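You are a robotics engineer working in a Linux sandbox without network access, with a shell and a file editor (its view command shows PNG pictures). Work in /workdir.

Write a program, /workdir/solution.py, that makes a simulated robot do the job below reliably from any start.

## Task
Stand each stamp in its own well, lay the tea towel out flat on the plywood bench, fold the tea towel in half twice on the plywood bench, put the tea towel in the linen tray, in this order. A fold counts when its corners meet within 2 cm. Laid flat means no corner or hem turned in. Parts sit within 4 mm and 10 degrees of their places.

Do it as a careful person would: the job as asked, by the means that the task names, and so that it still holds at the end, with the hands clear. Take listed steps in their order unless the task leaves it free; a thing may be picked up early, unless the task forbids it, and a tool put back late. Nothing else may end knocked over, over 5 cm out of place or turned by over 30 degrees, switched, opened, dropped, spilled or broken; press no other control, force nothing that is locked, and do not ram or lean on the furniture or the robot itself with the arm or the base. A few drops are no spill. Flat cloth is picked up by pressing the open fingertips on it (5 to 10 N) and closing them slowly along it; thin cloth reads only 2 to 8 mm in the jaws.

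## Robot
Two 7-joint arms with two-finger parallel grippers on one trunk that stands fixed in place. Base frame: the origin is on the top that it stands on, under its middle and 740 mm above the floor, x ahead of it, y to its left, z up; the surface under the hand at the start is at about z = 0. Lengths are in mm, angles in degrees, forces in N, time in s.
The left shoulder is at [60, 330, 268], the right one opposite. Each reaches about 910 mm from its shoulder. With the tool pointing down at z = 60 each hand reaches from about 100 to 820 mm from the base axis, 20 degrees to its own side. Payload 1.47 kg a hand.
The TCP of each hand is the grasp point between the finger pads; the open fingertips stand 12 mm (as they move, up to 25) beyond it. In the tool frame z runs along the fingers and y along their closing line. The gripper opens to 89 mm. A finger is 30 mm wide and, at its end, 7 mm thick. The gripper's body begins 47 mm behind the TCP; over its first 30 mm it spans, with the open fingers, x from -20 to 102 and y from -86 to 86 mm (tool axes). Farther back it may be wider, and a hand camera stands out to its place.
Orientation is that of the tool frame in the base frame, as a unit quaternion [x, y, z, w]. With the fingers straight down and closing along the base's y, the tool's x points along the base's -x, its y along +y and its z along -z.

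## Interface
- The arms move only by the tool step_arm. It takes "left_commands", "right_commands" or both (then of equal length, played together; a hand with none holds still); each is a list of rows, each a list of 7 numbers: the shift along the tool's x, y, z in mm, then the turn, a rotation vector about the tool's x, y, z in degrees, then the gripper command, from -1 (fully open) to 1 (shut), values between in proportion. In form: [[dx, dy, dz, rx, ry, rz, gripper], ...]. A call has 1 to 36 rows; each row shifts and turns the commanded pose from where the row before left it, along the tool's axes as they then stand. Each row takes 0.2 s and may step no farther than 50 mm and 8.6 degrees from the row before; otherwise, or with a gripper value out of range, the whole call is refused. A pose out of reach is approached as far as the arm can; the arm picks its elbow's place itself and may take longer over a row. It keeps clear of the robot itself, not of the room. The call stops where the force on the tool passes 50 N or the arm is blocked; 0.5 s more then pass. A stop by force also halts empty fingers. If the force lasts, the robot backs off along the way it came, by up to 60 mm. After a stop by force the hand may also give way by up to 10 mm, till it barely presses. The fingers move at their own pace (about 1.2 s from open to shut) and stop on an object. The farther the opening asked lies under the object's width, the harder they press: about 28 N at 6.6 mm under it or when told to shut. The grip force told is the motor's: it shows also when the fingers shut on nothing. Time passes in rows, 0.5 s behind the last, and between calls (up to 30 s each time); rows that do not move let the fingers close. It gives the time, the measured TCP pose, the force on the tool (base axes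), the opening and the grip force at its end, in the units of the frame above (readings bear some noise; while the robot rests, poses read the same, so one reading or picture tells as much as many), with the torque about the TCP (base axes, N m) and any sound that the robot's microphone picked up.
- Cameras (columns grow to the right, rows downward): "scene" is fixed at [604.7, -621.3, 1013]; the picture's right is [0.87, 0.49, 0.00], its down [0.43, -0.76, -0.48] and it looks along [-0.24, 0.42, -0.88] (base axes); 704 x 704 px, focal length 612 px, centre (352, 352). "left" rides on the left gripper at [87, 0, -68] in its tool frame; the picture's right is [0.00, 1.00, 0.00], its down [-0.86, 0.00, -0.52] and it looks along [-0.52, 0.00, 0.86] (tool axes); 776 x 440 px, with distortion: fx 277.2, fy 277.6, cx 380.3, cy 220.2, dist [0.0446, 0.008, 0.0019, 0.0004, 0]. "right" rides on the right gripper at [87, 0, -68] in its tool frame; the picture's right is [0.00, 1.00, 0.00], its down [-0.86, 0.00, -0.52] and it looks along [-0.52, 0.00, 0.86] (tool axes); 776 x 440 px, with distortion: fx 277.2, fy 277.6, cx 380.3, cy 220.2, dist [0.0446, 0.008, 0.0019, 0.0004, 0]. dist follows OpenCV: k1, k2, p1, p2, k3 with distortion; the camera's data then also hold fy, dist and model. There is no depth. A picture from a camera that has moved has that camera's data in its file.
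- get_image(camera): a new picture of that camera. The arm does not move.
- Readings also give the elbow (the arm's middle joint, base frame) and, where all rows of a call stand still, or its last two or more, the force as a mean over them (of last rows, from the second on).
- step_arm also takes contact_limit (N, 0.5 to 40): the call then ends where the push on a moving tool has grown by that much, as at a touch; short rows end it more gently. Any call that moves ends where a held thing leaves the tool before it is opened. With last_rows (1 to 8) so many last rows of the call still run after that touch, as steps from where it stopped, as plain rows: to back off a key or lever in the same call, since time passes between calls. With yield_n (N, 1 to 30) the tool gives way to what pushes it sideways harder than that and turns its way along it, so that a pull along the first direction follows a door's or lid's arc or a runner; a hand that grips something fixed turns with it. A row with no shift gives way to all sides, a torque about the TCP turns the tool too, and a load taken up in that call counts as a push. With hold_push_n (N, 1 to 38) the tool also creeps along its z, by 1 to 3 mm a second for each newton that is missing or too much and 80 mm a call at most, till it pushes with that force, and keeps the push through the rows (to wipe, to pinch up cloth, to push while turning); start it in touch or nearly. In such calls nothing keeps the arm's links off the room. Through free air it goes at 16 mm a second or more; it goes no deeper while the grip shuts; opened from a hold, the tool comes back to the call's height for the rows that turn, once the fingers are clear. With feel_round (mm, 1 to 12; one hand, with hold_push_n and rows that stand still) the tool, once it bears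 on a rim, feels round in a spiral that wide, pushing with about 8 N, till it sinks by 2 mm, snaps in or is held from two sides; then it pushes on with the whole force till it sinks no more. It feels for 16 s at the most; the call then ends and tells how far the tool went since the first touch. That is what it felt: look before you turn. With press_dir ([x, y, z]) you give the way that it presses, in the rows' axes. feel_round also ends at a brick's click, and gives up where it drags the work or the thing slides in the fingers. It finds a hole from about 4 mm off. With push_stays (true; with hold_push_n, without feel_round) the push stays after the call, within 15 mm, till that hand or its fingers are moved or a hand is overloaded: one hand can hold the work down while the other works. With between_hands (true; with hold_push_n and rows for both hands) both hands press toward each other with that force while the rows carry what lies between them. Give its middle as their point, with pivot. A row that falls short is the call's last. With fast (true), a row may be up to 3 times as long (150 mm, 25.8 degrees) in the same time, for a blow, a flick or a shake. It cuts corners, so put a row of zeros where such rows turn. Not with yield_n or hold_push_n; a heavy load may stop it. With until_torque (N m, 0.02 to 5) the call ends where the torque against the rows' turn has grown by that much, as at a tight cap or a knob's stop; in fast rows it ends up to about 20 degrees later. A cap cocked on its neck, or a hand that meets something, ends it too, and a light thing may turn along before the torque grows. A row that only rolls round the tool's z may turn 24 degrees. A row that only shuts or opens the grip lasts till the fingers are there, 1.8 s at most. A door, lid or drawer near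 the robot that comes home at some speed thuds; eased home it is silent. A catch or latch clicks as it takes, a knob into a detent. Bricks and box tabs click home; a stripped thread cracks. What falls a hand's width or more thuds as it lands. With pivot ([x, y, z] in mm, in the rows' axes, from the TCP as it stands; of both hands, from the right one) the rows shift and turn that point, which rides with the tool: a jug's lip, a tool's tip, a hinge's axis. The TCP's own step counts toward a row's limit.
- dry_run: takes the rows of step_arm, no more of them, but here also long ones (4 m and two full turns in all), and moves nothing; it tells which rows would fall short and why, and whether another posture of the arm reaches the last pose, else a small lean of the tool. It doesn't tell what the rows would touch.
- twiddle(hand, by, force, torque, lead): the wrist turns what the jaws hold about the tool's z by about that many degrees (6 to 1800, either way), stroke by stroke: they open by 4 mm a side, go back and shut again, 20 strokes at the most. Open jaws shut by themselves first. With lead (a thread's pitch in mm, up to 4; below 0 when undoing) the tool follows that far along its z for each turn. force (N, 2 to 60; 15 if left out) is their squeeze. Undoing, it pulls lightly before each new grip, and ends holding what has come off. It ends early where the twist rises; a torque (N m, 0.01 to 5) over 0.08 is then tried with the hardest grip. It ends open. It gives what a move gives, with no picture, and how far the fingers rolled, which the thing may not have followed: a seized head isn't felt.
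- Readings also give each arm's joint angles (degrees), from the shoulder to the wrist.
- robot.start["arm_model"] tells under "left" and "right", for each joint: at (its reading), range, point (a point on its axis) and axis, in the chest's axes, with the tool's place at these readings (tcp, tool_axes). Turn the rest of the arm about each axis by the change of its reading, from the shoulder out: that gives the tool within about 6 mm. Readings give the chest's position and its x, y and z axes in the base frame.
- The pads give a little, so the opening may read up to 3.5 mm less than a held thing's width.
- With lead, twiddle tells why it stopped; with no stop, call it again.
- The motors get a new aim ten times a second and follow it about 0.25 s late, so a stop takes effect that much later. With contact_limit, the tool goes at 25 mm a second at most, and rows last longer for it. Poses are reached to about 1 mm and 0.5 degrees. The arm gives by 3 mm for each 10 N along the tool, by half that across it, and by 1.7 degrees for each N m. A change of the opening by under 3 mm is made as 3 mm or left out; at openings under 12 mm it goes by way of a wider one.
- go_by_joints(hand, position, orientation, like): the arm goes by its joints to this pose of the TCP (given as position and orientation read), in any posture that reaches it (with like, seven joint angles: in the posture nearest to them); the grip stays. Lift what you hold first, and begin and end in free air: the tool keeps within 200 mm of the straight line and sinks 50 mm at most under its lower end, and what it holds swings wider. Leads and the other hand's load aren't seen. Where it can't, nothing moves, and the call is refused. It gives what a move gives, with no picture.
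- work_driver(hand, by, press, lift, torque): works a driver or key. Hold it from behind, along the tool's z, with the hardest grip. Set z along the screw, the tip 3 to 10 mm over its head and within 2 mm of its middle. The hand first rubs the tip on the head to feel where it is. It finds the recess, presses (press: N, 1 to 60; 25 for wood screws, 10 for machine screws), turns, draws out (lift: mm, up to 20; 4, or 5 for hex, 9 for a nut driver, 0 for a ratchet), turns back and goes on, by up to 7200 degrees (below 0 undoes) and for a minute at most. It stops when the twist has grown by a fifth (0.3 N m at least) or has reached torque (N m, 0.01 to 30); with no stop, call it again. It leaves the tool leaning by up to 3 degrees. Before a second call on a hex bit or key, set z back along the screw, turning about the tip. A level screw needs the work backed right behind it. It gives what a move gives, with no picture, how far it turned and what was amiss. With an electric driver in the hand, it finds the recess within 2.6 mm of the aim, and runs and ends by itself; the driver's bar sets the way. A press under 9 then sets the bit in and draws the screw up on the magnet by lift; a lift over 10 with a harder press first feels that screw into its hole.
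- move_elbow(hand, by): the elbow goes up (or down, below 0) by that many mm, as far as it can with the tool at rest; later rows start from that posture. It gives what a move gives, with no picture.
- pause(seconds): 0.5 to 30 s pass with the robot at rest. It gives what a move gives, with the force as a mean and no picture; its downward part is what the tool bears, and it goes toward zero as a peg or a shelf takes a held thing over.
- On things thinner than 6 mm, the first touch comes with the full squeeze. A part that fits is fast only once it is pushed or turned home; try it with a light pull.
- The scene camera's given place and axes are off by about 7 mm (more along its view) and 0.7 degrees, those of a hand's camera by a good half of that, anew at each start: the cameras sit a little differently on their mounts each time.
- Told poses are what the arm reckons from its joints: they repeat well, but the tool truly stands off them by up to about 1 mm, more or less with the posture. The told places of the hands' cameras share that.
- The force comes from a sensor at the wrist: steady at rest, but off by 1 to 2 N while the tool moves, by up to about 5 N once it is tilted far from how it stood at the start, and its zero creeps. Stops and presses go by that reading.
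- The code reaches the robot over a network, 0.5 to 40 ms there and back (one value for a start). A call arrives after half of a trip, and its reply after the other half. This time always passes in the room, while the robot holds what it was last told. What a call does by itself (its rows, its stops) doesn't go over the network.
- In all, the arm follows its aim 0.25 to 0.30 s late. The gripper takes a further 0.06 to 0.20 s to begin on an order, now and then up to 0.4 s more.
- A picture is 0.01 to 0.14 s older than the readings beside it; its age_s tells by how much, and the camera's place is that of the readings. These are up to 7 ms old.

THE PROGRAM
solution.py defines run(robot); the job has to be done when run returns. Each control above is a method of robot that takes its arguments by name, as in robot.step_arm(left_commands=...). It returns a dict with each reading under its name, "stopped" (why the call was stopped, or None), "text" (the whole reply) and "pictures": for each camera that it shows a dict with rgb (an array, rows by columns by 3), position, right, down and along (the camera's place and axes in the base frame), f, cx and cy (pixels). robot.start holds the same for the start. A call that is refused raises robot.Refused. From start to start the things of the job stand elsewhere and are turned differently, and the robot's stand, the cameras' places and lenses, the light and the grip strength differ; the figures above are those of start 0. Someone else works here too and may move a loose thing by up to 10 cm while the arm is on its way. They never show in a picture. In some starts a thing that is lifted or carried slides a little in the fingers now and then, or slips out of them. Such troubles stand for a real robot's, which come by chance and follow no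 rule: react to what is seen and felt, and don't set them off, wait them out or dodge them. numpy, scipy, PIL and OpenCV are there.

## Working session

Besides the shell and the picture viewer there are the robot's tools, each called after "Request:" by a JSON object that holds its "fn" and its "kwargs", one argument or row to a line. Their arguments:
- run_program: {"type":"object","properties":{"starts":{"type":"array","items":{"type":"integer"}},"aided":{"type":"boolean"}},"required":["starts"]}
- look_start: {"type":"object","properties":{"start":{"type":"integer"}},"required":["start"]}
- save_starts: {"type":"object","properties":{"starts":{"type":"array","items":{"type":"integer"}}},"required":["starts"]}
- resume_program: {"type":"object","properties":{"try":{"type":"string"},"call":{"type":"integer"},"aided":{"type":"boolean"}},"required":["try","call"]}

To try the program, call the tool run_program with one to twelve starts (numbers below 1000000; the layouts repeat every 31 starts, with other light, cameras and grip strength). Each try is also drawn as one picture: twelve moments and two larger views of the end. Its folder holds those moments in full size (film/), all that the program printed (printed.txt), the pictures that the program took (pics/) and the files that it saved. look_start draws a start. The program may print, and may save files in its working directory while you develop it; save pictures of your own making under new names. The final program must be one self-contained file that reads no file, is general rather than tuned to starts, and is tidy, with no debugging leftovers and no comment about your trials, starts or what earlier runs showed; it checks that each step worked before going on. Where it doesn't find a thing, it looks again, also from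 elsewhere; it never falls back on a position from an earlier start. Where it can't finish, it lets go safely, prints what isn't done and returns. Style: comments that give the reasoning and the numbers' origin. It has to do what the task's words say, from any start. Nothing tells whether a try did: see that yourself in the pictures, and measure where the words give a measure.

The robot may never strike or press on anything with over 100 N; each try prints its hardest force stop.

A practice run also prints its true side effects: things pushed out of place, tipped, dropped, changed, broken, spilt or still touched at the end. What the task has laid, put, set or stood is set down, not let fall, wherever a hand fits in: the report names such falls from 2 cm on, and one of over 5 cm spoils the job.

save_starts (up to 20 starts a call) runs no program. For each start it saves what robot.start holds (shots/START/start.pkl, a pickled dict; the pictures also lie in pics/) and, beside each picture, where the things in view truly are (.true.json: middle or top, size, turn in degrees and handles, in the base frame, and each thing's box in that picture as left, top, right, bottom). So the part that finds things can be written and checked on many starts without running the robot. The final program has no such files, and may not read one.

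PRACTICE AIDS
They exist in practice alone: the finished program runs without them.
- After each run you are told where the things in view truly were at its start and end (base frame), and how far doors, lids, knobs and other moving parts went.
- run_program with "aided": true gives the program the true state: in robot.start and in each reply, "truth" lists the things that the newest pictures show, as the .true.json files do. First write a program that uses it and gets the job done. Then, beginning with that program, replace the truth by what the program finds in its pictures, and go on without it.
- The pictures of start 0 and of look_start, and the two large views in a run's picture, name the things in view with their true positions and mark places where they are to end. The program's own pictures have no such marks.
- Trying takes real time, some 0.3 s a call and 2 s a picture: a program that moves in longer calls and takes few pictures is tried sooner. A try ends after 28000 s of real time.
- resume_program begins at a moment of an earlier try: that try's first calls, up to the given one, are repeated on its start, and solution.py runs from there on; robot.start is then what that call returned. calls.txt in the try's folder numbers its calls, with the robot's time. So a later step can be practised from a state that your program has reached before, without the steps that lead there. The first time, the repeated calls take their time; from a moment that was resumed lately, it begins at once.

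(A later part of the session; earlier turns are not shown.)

View /workdir/v/b.jpg

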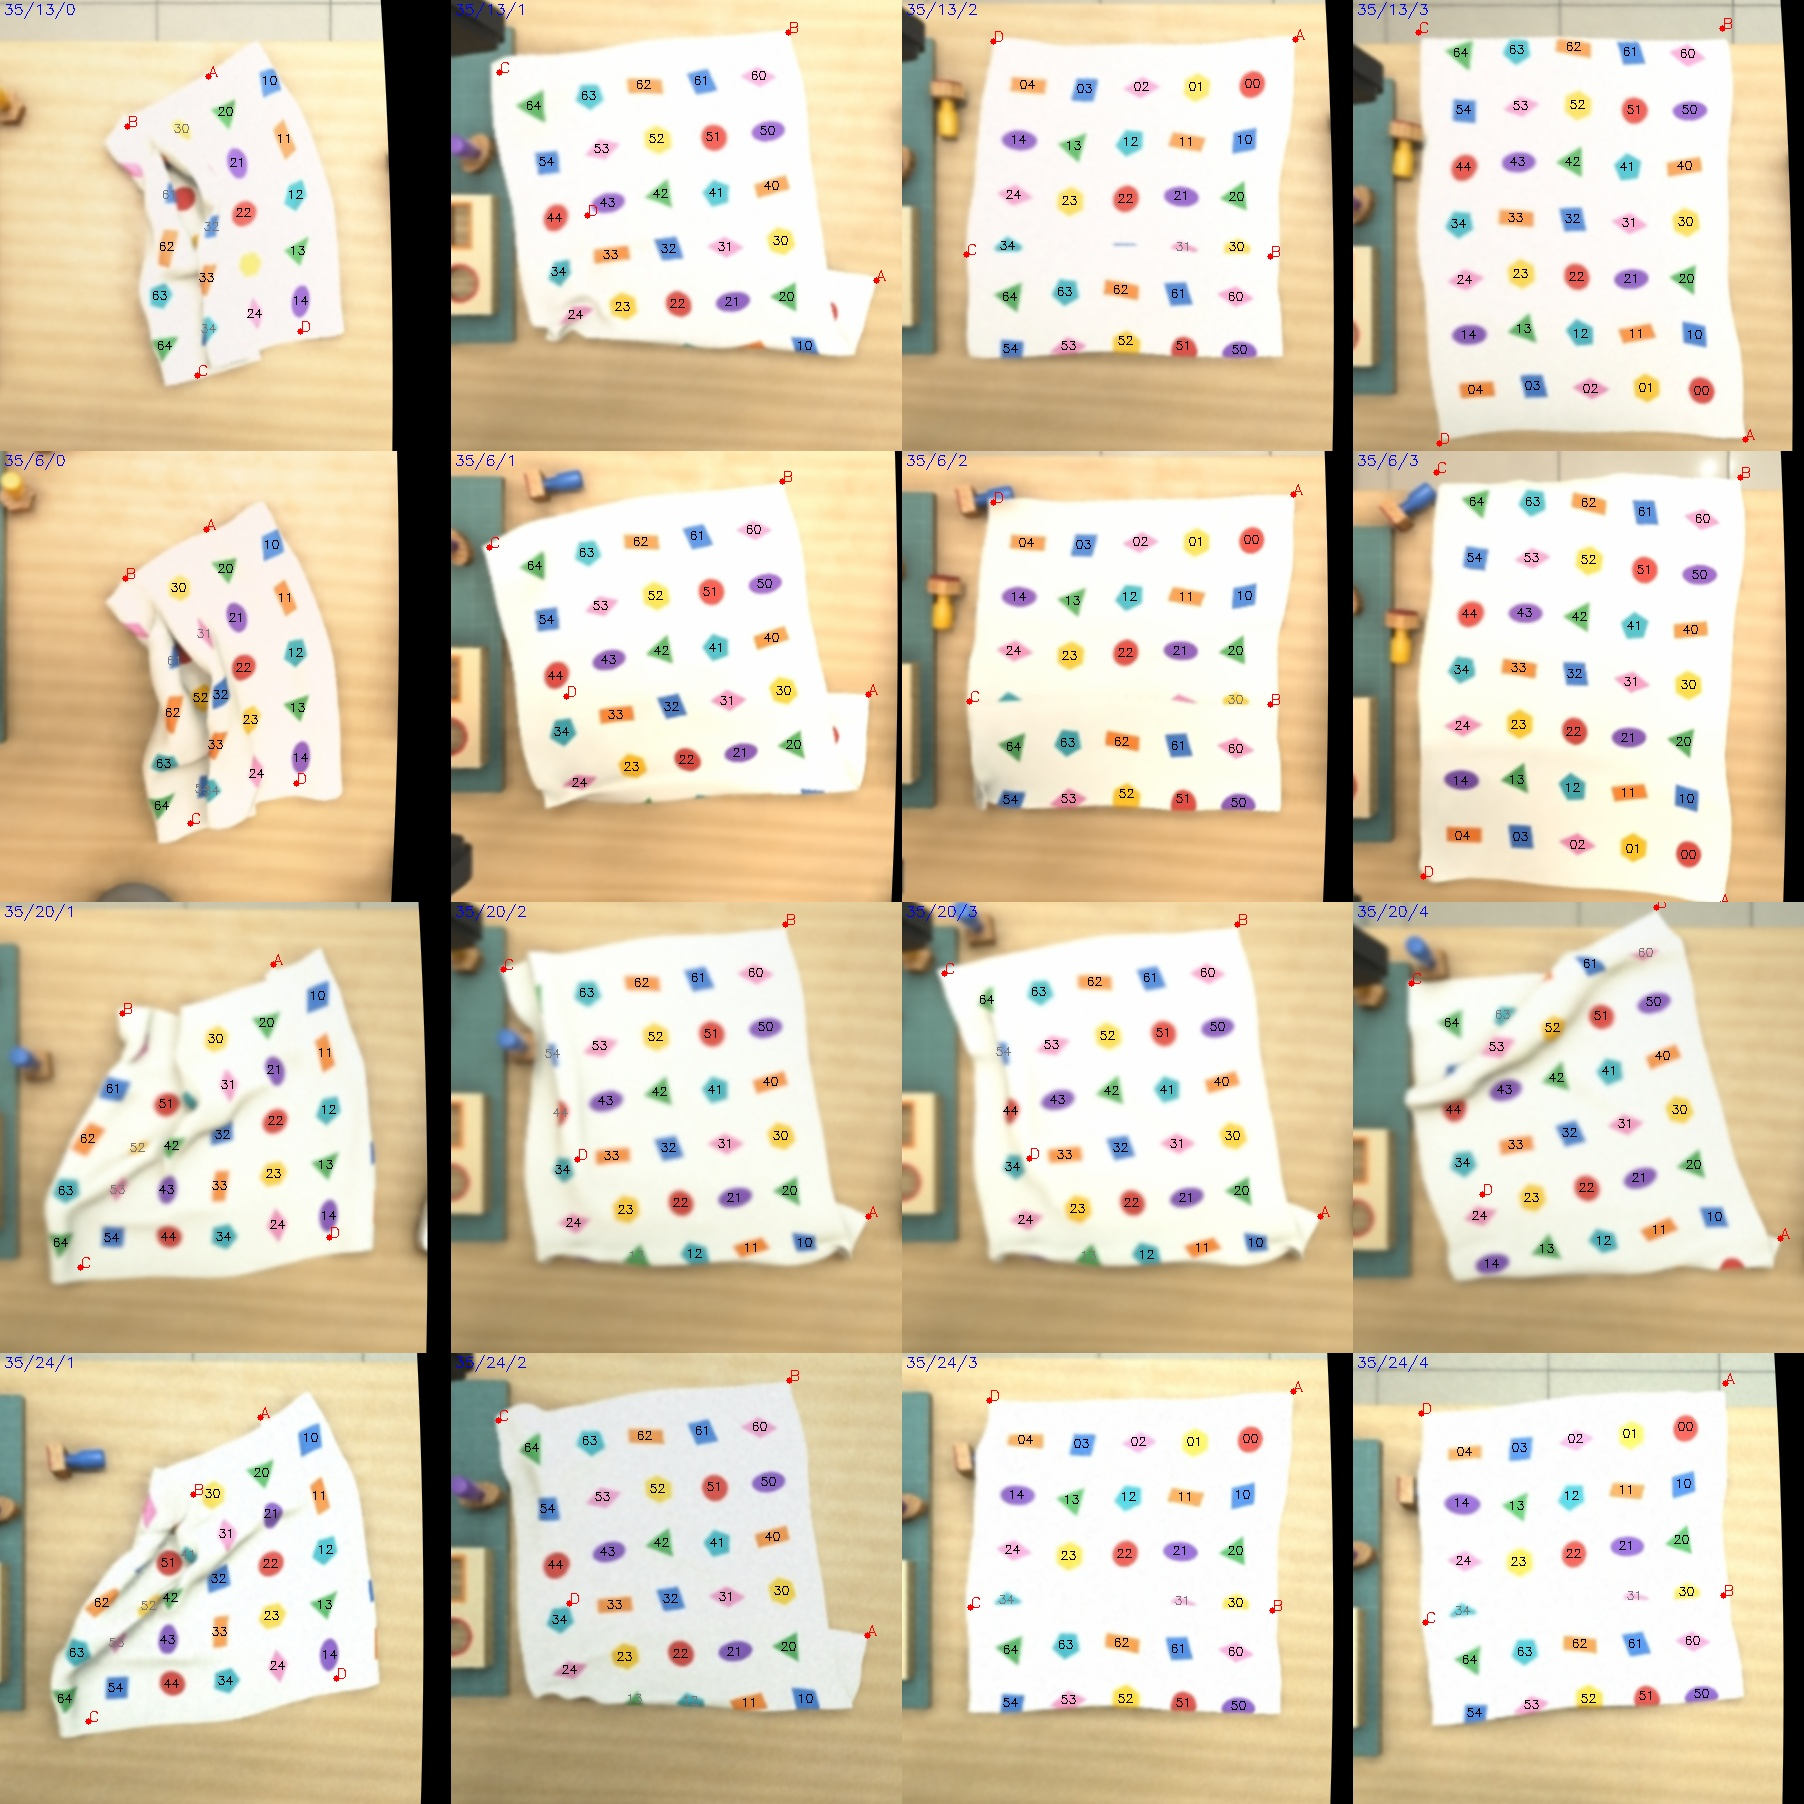

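View /workdir/v/a.jpg

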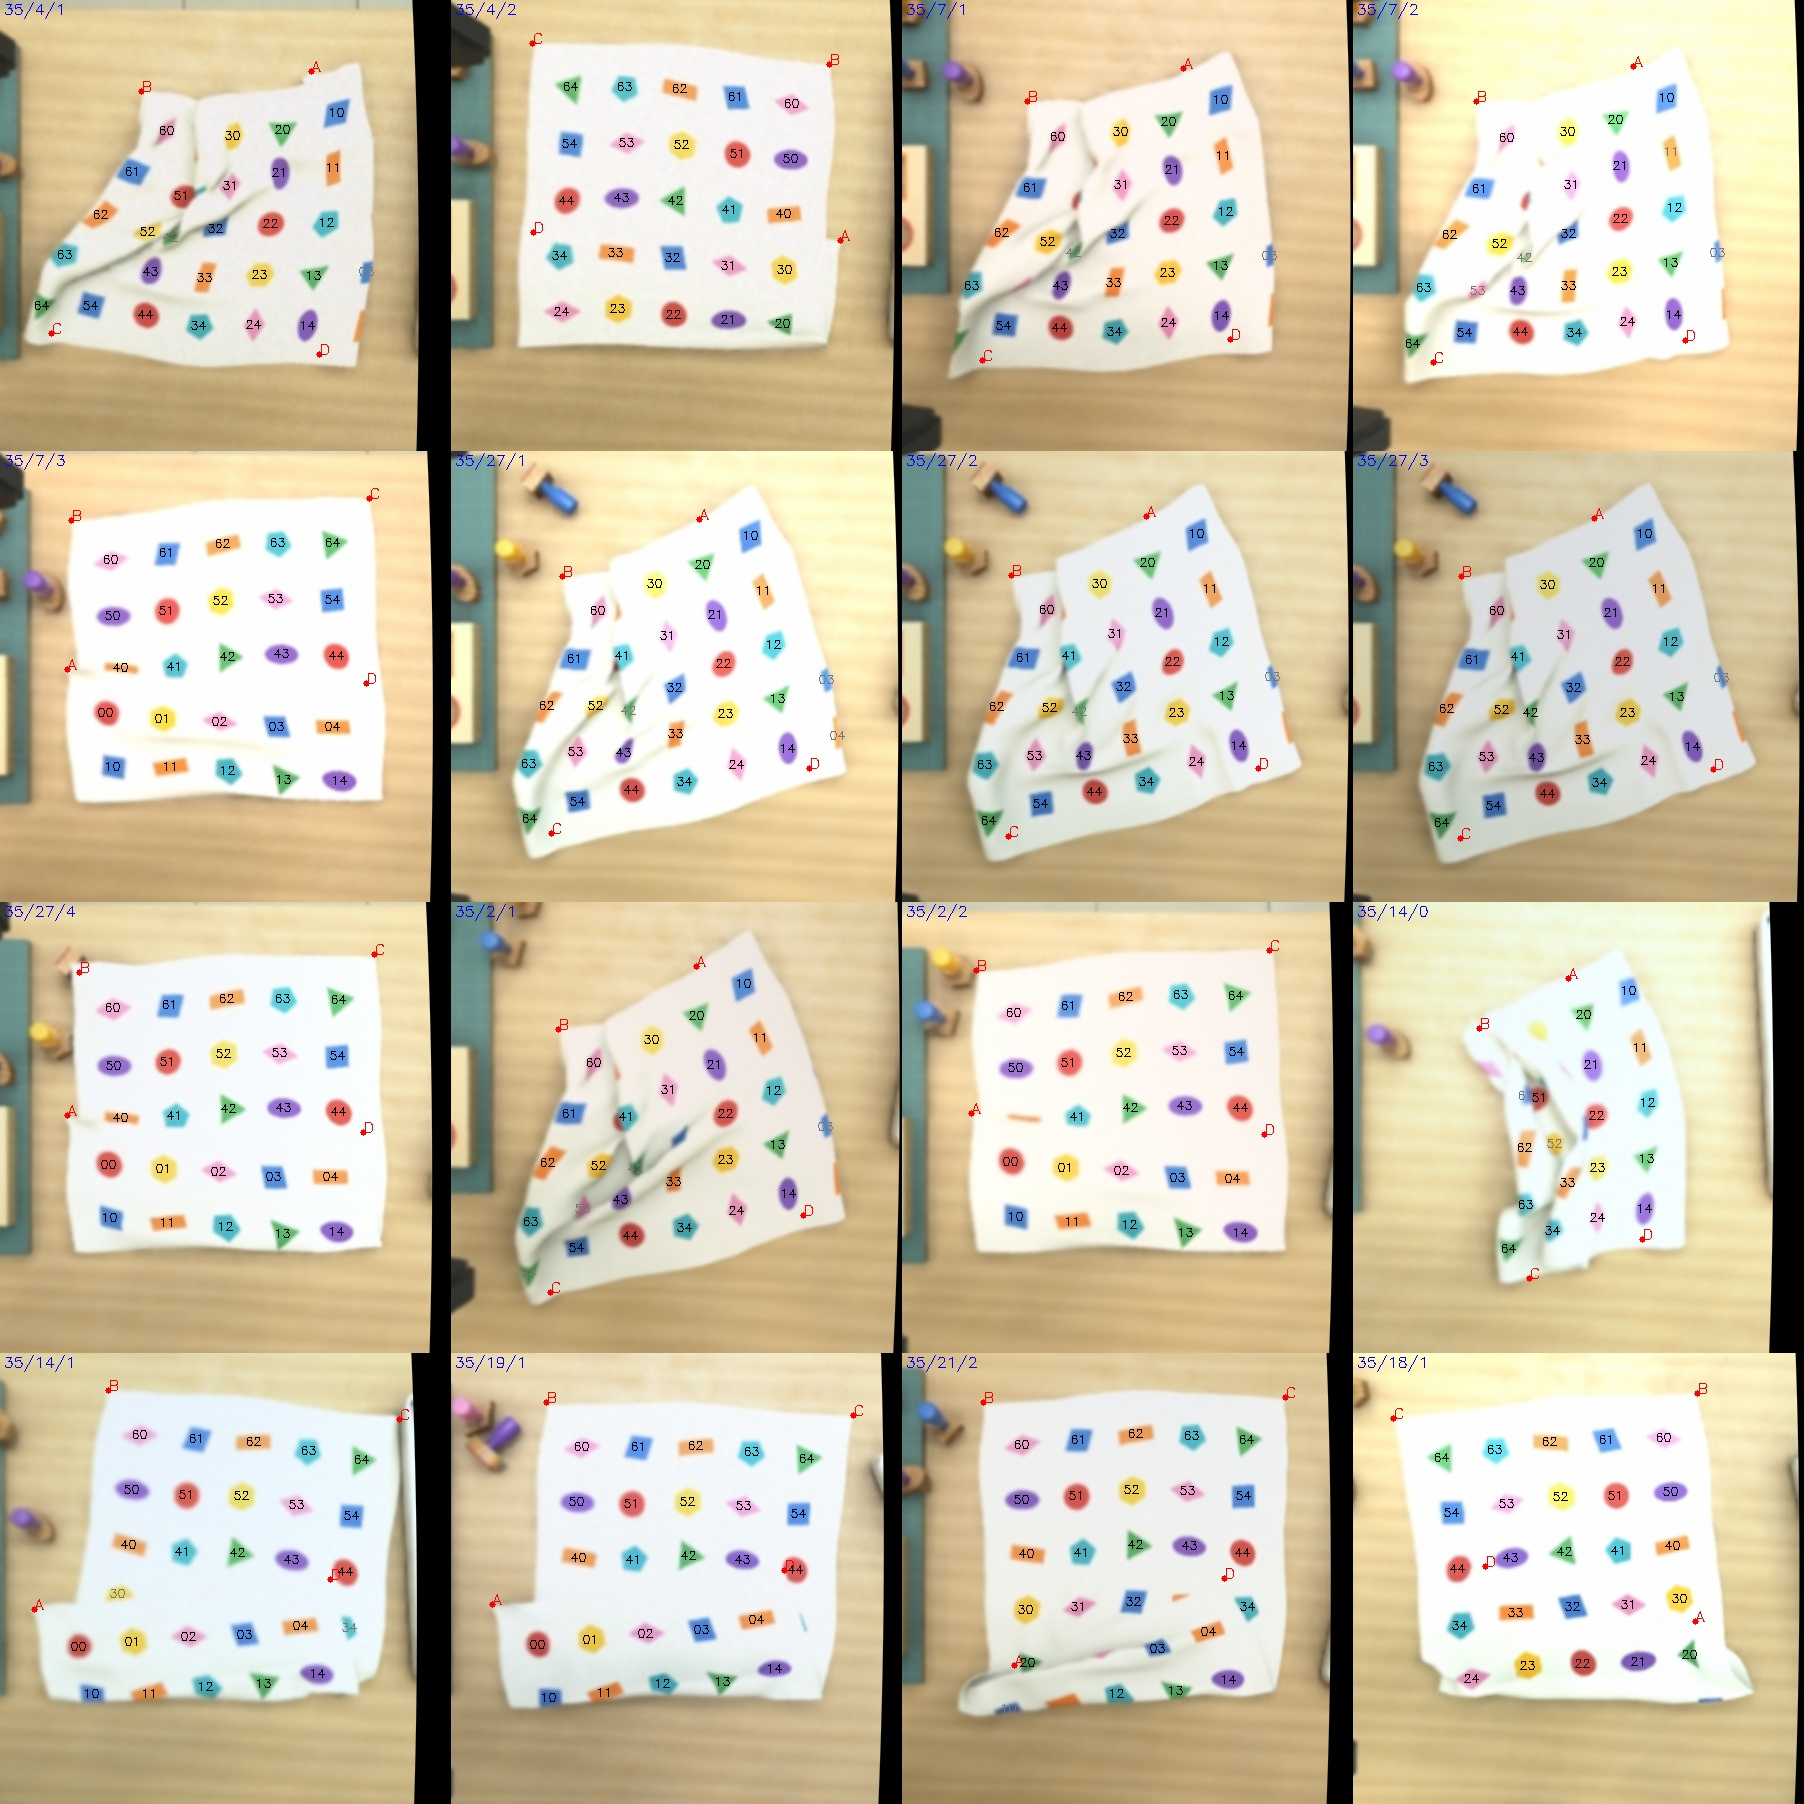

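```bash
cd /workdir && wc -l src/*.py && cat src/00_head.py src/05_debug.py src/10_geom.py src/50_arms.py
```

```text
     3 src/00_head.py
    52 src/05_debug.py
   107 src/10_geom.py
   166 src/20_view.py
   140 src/30_holder.py
   240 src/40_stamp.py
   213 src/50_arms.py
   389 src/60_stamps.py
   349 src/70_towel.py
   247 src/75_cloth.py
   450 src/80_job.py
    31 src/90_main.py
  2387 total
import cv2
import numpy as np
from scipy.spatial.transform import Rotation
import pickle, time  #DBG
np.set_printoptions(precision=1, suppress=True, linewidth=200)  #DBG
LOG, NOTES, TRUTH = [], [], {}  #DBG
def note(*a): NOTES.append(" ".join(map(str, a)))  #DBG
def say(*a): note(*a); print(*a)  #DBG
def remember(**k): LOG[-1].update(k)  #DBG
def picture(arms, c): arms.robot.get_image(camera=c)  #DBG
def trace(arms, hands): note("     t", arms.now["time"], "#%d" % arms.robot.calls, *["%s%s w%s F%s E%s" % (h[0], np.round(arms.pose(h)[:6], 1).tolist(), arms.width(h), arms.force(h).tolist(), np.int32(arms.now[h + "_elbow"]).tolist()) for h in hands], arms.now["stopped"] or "")  #DBG
def compare(s):  #DBG
    t = TRUTH.get(NAMES[s.k] + " stamp")  #DBG
    if t: note("  truth", NAMES[s.k], s.point([-5.25 * (s.k == 2), 0, 26]) - t["centre"], t["tilt"], round(s.tilt), round(nearest(bearing(s.axes[:, 0]) - t["yaw"] - [0, 0, 30, 30, 90, 90, 90, -18][s.k], 0, SYMMETRY[s.k]), 1))  #DBG
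class Spy:  #DBG
    def __init__(self, r): self.r, self.start, self.Refused, self.calls, self.last = r, r.start, r.Refused, 0, r.start  #DBG
    def __getattr__(self, name):  #DBG
        def call(**k):  #DBG
            self.calls += 1  #DBG
            if self.last["time"] > X["until"]: raise TimeoutError  #DBG
            out = getattr(self.r, name)(**k)  #DBG
            if name == "get_image":  #DBG
                T = {t["name"]: t for t in out.get("truth") or []}  #DBG
                TRUTH.update(T)  #DBG
                pic = dict(out["pictures"][k["camera"]])  #DBG
                pic["rgb"] = cv2.imencode(".png", np.ascontiguousarray(pic["rgb"]), [cv2.IMWRITE_PNG_COMPRESSION, 1])[1]  #DBG
                LOG.append(dict(cam=k["camera"], pic=pic, truth=T, call=self.calls, now={a: b for a, b in self.last.items() if a not in ("pictures", "truth", "arm_model")}))  #DBG
                note("     pic", len(LOG) - 1, k["camera"])  #DBG
            elif name != "dry_run": self.last = out  #DBG
            return out  #DBG
        return call  #DBG
    def save(self):  #DBG
        pickle.dump(LOG, open("log.pkl", "wb")); open("notes.txt", "w").write("\n".join(NOTES) + "\n")  #DBG
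X = dict(over=372, inset=40, gain=1.1, F1=(11, -14, 8, 3), F2=(14, -12, 8, 1), until=1000)  #DBG
def tw(tag, **k):  #DBG
    t = TRUTH.get("tea towel"); remember(tag=tag, **k); note("  TRUTH", tag, t and (t["lies_open"], t["top_z"], np.int32(t["own_corners"]).tolist()))  #DBG
def snap(arms, tag, cam): picture(arms, cam); tw(tag)  #DBG
def gaps():  #DBG
    t = TRUTH.get("tea towel")  #DBG
    if t: c = np.array(t["own_corners"]); return [int(np.linalg.norm(c[i] - c[j])) for i, j in ((0, 1), (2, 3), (0, 3), (1, 2), (0, 2), (1, 3))]  #DBG
def I(a): return str(np.int32(np.round(a)).tolist()).replace(" ", "")  #DBG
def own4(): return np.array(TRUTH["tea towel"]["own_corners"] if "tea towel" in TRUTH else np.zeros((4, 3)), float)  #DBG
def arcs(job):  #DBG
    c = own4(); d = c[:, 0] - job.front; c[:, 0] = np.where((d > -3) & (c[:, 2] < 0), np.hypot(d, c[:, 2] - 1), d); return c  #DBG
def near_true(job, points, low=0):  #DBG
    c = arcs(job) + [job.front, 0, 0]; c[:, 0] += 999 * low * (c[:, 2] > 40); return np.array([c[np.linalg.norm(c[:, :2] - p, axis=1).argmin(), :2] for p in points])  #DBG
def order(job, far, near): c = own4(); X["order"] = [np.linalg.norm(c[:, :2] - p, axis=1).argmin() for p in (near[0], far[0], far[1], near[1])]  #DBG
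def jaws(arms):  #DBG
    for h in (LEFT, RIGHT): j = (own4() - arms.tip(h)) @ tool_axes(arms.pose(h)); note("EXP jaws", h[0], arms.width(h), I(j[np.linalg.norm(j, axis=1) < 70]))  #DBG
def report(job, tag, u, v):  #DBG
    c = (arcs(job) if tag == "F1" else own4())[X["order"]]; c = np.column_stack([c[:, :2] @ np.array([u, v]).T, c[:, 2]])  #DBG
    if tag == "F1": say("EXP F1 left", I(c[1] - c[0]), "right", I(c[2] - c[3]))  #DBG
    else: say("EXP", tag, "D", I(c[0] - c[1]), "A", I(c[2] - c[1]), "B", I(c[3] - c[1]), "MAX", gaps() and max(gaps()))  #DBG
def pair_error(points):  #DBG
    c = own4()[:, :2]; return [c[np.argsort(np.linalg.norm(c - p, axis=1))[:2]].mean(0) - p for p in points]  #DBG


# ---------------------------------------------------------------- geometry

def unit(v):
    v = np.asarray(v, float)
    return v / np.maximum(np.linalg.norm(v, axis=-1, keepdims=True), 1e-9)


def heading(deg):
    return np.array([np.cos(np.radians(deg)), np.sin(np.radians(deg))])


def bearing(v):
    return float(np.degrees(np.arctan2(v[1], v[0])))


def nearest(angle, to, period=360.0):
    """The angle, shifted by whole periods, that lies nearest to another."""
    return to + (angle - to + period / 2) % period - period / 2


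def turned(points, deg):
    c, s = heading(deg)
    return np.asarray(points, float) @ np.array([[c, s], [-s, c]])


def square_to(line, side):
    """The direction at a right angle to a line, on the side that a vector points to."""
    normal = turned(unit(line), 90)
    return normal if normal @ side > 0 else -normal


def at_height(points, z):
    points = np.asarray(points, float)
    return np.concatenate([points, np.broadcast_to(z, points.shape[:-1])[..., None]], -1)


def spin(vector):
    """Rotation matrix of a rotation vector in degrees."""
    return cv2.Rodrigues(np.radians(np.asarray(vector, float)))[0]


def ring(count, rx, ry, first=0.0):
    a = np.radians(first + np.arange(count) * 360.0 / count)
    return np.stack([rx * np.cos(a), ry * np.sin(a)], -1)


def rectangle(length, width):
    return np.array([[1, 1], [-1, 1], [-1, -1], [1, -1]]) * [length / 2, width / 2]


def grown(polygon, by):
    """A convex, counter-clockwise polygon with every side moved outward."""
    side = unit(np.roll(polygon, -1, 0) - polygon)
    after = np.stack([side[:, 1], -side[:, 0]], -1)
    before = np.roll(after, 1, 0)
    return polygon + by * (after + before) / (1 + (after * before).sum(1, keepdims=True))


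def along_edges(starts, ends, step):
    """Points about a step apart on straight edges: points, directions, edge numbers."""
    counts = np.maximum(1, np.round(np.linalg.norm(ends - starts, axis=1) / step)).astype(int)
    edge = np.repeat(np.arange(len(counts)), counts)
    share = (np.arange(len(edge)) - (np.cumsum(counts) - counts)[edge] + 0.5) / counts[edge]
    span = (ends - starts)[edge]
    return starts[edge] + share[:, None] * span, unit(span), edge


def outline(polygon, step):
    return along_edges(polygon, np.roll(polygon, -1, 0), step)[:2]


def box_distance(points, box):
    """Distance from points to a box (middle, yaw, size) seen from above; below 0 inside it."""
    middle, yaw, size = box
    over = np.abs(turned(np.asarray(points)[..., :2] - middle, -yaw)) - np.asarray(size) / 2
    return np.linalg.norm(np.maximum(over, 0), axis=-1) + np.minimum(over.max(-1), 0)


def within(points, polygon, margin=0.0):
    """Which points lie in a convex, counter-clockwise polygon that has grown by `margin`."""
    side = unit(np.roll(polygon, -1, 0) - polygon)
    offset = points[..., None, :] - polygon
    return (offset[..., 0] * side[:, 1] - offset[..., 1] * side[:, 0]).max(-1) < margin


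def hull_of(points):
    """Numbers of the points that form their convex hull, counter-clockwise."""
    return cv2.convexHull(np.float32(points), returnPoints=False).ravel()


def crossing(origins, directions):
    """The point nearest to several rays."""
    flat = [np.eye(3) - np.outer(d, d) for d in directions]
    return np.linalg.lstsq(np.concatenate(flat), np.concatenate([f @ o for f, o in zip(flat, origins)]),
                           rcond=None)[0]


def solve(residuals, start, rounds=3):
    """Gauss-Newton on a few parameters that are all of the order of mm and degrees."""
    x = np.array(start, float)
    for _ in range(rounds):
        r = residuals(x)
        jacobian = np.stack([(residuals(x + 0.01 * e) - r) / 0.01 for e in np.eye(len(x))], 1)
        x -= np.linalg.solve(jacobian.T @ jacobian + 1e-4 * np.eye(len(x)), jacobian.T @ r)
    return x


# ---------------------------------------------------------------- the arms

LEFT, RIGHT = "left", "right"
SHOULDER = {LEFT: np.array([60.0, 330.0]), RIGHT: np.array([60.0, -330.0])}
SHOULDER_HEIGHT = 268.0
WRIST, WRIST_OFFSET = 247.0, 76.0  # the wrist's bend lies that far behind the TCP and beside the tool's axis
DOWN = np.diag([-1.0, 1.0, -1.0])  # the tool's axes with the fingers straight down, at yaw 0
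WIDE = 89.0                        # the gripper's full opening
TIP = 24.5                         # from the TCP to the ends of nearly shut fingers
CAMERA = np.array([87.0, 0.0, -68.0])  # the hand camera in the tool's axes


class Trouble(Exception):
    """A step didn't go as planned. The caller looks again and tries anew."""


def pose(point, yaw, opening, pitch=0.0, roll=0.0):
    """A hand's pose as seven numbers that can be interpolated. The camera looks along the yaw's
    heading from behind the fingers; a pitch above 0 leans the hand over with the camera on top."""
    return np.array([*point, yaw, pitch, roll, opening], float)


def tool_axes(p):
    return Rotation.from_euler("ZYX", p[3:6], degrees=True).as_matrix() @ DOWN


def pose_of(position, axes, about_yaw, opening):
    yaw, pitch, roll = Rotation.from_matrix(axes @ DOWN).as_euler("ZYX", degrees=True)
    return pose(position, nearest(yaw, about_yaw), opening, pitch, roll)


def changed(p, z=None, opening=None, up=0.0, back=0.0):
    """A pose at another height or opening, raised, or drawn back along the fingers."""
    p = p.copy()
    p[:3] += np.array([0, 0, up]) - back * tool_axes(p)[:, 2]
    p[2] = p[2] if z is None else z
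    p[6] = p[6] if opening is None else opening
    return p


def finger_length(opening):
    """From the TCP to the fingertips, which swing on an arc as they close."""
    return 12 + (TIP - 11.5) * np.sqrt(max(1 - (opening / WIDE) ** 2, 0))


def easy_yaw(hand, point):
    """The yaw at which the wrist is in the middle of its 175 degrees to either side."""
    return bearing(np.asarray(point)[:2] - SHOULDER[hand]) - 180


def tip_pose(hand, tip, yaw, opening, lean=(0.0, 0.0), level=False):
    """The pose with the fingertips at a point. The hand's top leans by `lean` (degrees toward x and y), and
    by as much more as the arm needs: upper arm and forearm make 649 mm, the elbow folds no tighter than
    to 245 mm, and with a high wrist nearer than 300 mm it would stick out behind, at the wall.
    With `level` the hand only leans so that both fingertips stay equally high."""
    away = tip[:2] - SHOULDER[hand]
    toward = heading(yaw) if level else unit(away) if np.linalg.norm(away) > 450 else heading(0)
    for more in sorted(range(-40, 41), key=abs):
        axes = spin(np.cross([0, 0, 1], [*lean + more * toward, 0])) @ tool_axes(pose([0, 0, 0], yaw, 0))
        wrist = tip - (TIP + WRIST) * axes[:, 2] - [*SHOULDER[hand], SHOULDER_HEIGHT]
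        along = wrist @ axes[:, 2]
        stretch = np.hypot(np.sqrt(wrist @ wrist - along ** 2) - WRIST_OFFSET, along)
        if np.hypot(*wrist[:2]) > 245 + 55 * ramp(wrist[2], 0, 180) and stretch < 635:
            break
    return pose_of(tip - TIP * axes[:, 2] + [0, 0, 15 * abs(axes[2, 0])], axes, yaw, opening)


class Arms:
    """Both arms, moved by poses. step_arm counts from the pose last commanded, and its readings
    scatter by 0.3 mm, so that pose is kept here and only drawn a little toward each reading."""

    def __init__(self, robot):
        self.robot, self.now = robot, robot.start
        self.mount = {hand: np.zeros(6) for hand in SHOULDER}
        self.poses = {hand: self.reading(hand, self.width(hand)) for hand in SHOULDER}

    def width(self, hand):
        return self.now[hand + "_gripper_width"]

    def force(self, hand):
        return np.array(self.now[hand + "_force"], float)

    def pose(self, hand):
        return self.poses[hand].copy()

    def tip(self, hand):
        return changed(self.pose(hand), back=-TIP)[:3]

    def reading(self, hand, opening):
        """The measured pose, with the yaw counted on through full turns as the wrist has it."""
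        position = self.now[hand + "_position"]
        wrist = self.now[hand + "_joint angles"][6] * (1 if hand == LEFT else -1)
        axes = Rotation.from_quat(self.now[hand + "_orientation"]).as_matrix()
        return pose_of(position, axes, easy_yaw(hand, position) + wrist, opening)

    def step(self, paths, **options):
        """One call of step_arm. Returns None on arrival, or else why it ended early."""
        self.now = self.robot.step_arm(
            **{hand + "_commands": self.rows(hand, path) for hand, path in paths.items()}, **options)
        ended, pressing = self.now["stopped"], "hold_push_n" in options
        for hand, path in paths.items():
            off = self.reading(hand, path[-1][6]) - path[-1]
            off[3] = off[3] if abs(off[3]) < 270 else nearest(off[3], 0)
            if not (ended or pressing) and (np.linalg.norm(off[:3]) > 8 or np.abs(off[3:6]).max() > 5):
                ended = "the %s arm fell short" % hand
            self.poses[hand] = path[-1] + off * (1.0 if ended or pressing else 0.25)
        trace(self, paths)  #DBG
        return ended

    def rows(self, hand, poses):
        here = self.pose(hand)
        position, axes, rows = here[:3], tool_axes(here), []
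        for p in poses:
            shift = (p[:3] - position) @ axes
            turn = Rotation.from_matrix(axes.T @ tool_axes(p)).as_rotvec(degrees=True)
            shift *= 49.5 / max(49.5, np.linalg.norm(shift))
            turn *= 8.55 / max(8.55, np.linalg.norm(turn))
            rows.append(np.round([*shift, *turn, np.clip(1 - 2 * p[6] / WIDE, -1, 1)], 4).tolist())
            position, axes = position + axes @ shift, axes @ spin(turn)
        return rows

    def between(self, paths, step):
        """Rows of all these hands' poses, up to `step` mm and a row's turn apart."""
        points = np.array([[self.pose(hand), *path] for hand, path in paths.items()]).swapaxes(0, 1)
        poses = []
        for start, change in zip(points, np.diff(points, axis=0)):
            rows = int(np.ceil(max(1, np.linalg.norm(change[:, :3], axis=1).max() / step,
                                   np.abs(change[:, 3:6]).sum(1).max() / 8.4) - 1e-6))
            poses += [start + change * (row + 1) / rows for row in range(rows)]
        return np.array(poses)

    def move(self, paths, step=45.0, **options):
        """Take one hand or both through lists of poses, at up to `step` mm a row.
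        Returns None on arrival, or else why the move ended early."""
        poses = self.between(paths, step)
        for first in range(0, len(poses), 35):
            part = poses[first:first + 35]
            if not options:
                part = np.concatenate([part, part[-1:]])  # a row of rest lets the late arm catch up
            ended = self.step({hand: part[:, i] for i, hand in enumerate(paths)}, **options)
            if ended and not self.now["stopped"]:  # an arm that only lagged gets there with a second call
                note("     short", self.now["text"][:200].replace("\n", " "))  #DBG
                here = np.array([self.pose(hand) for hand in paths])
                part = part[np.abs(part - here)[..., :6].sum((1, 2)).argmin():]
                ended = self.step({hand: part[:, i] for i, hand in enumerate(paths)}, **options)
            if ended:
                return ended
        return None

    def raise_elbow(self, hand):
        """As the wrist turns, the elbow drifts sideways, toward the walls. At its highest it is back in line."""
        here = self.pose(hand)
        reach = (here[:3] - WRIST * tool_axes(here)[:, 2])[:2] - SHOULDER[hand]
        elbow = self.now[hand + "_elbow"][:2] - SHOULDER[hand]
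        aside = turned(elbow, -bearing(reach))[1]
        if abs(aside) > 50 or hand == LEFT and min(aside, elbow[1]) > 18:  # the nearest wall is on the left
            before = self.now[hand + "_elbow"]  #DBG
            self.now = self.robot.move_elbow(hand=hand, by=150)
            note("     elbow", hand, int(aside), before, self.now[hand + "_elbow"], self.reading(hand, here[6]) - here, self.now["time"])  #DBG

    def wound(self, hand):
        """An elbow that has swung round the shoulder leaves the first and third joints turned against each other."""
        return abs(self.now[hand + "_joint angles"][2]) > 55

    def unwind(self, hand, aim):
        """Go by the joints to an upright pose, in the posture that has the elbow above the shoulder."""
        easy, sign = easy_yaw(hand, aim), 1 if hand == LEFT else -1
        try:
            self.now = self.robot.go_by_joints(
                hand=hand, position=aim[:3].tolist(), orientation=Rotation.from_matrix(tool_axes(aim)).as_quat().tolist(),
                like=[-sign * (easy + 180), -10, 0, 120, 0, 70, sign * (aim[3] - easy)])
        except self.robot.Refused as refusal:
            say("EXP refused", refusal)  #DBG
            return
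        self.poses[hand] = self.reading(hand, self.pose(hand)[6])
        note("EXP unwound", hand, self.now[hand + "_joint angles"]); trace(self, [hand])  #DBG

    def go(self, paths, step=45.0):
        """A move through free air, which has to arrive. The elbow drifts by 1 mm for each degree of a turn
        or each 6 mm sideways, so a long move is made in parts."""
        poses = self.between(paths, step)
        swing = np.cumsum((np.abs(np.diff(poses, axis=0, prepend=poses[:1])) * [0, 1 / 6, 0, 1, 0, 0, 0]).max((1, 2)))
        parts = int(swing[-1] // (65 if LEFT in paths else 110)) + 1
        for part in np.split(poses, np.searchsorted(swing, swing[-1] * np.arange(1, parts) / parts)):
            for i, hand in enumerate(paths):
                if np.abs(part[:, i] - self.pose(hand))[:, :4].max() > 50:
                    self.raise_elbow(hand)
            stopped = self.move({hand: part[:, i] for i, hand in enumerate(paths)}, step)
            if stopped:
                raise Trouble(stopped)

    def grip(self, openings, **options):
        """Move only the fingers; such a row lasts till they are there."""
        self.step({hand: [changed(self.pose(hand), opening=opening)] for hand, opening in openings.items()},
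                  **options)

    def travel(self, hand, aim, height):
        """Up to a height that clears everything, across, and down to a pose."""
        here = self.pose(hand)
        self.go({hand: [changed(here, z=max(here[2], height)), changed(aim, z=max(aim[2], height)), aim]})

    def look(self, hand):
        """A picture of the hand's camera, in which the places of its own fingers are known."""
        view = View(self.robot.get_image(camera=hand)["pictures"][hand], self.mount[hand])
        here, half = self.pose(hand), self.width(hand) / 2
        tip = finger_length(2 * half)
        for side in (-1, 1):
            finger = [[x, side * y, z] for x in (-15, 15) for y, z in
                      ((half, tip), (half + 9, tip), (half, -30), (half + 30, -30))]
            view.cover(here[:3] + finger @ tool_axes(here).T)
        return view
```

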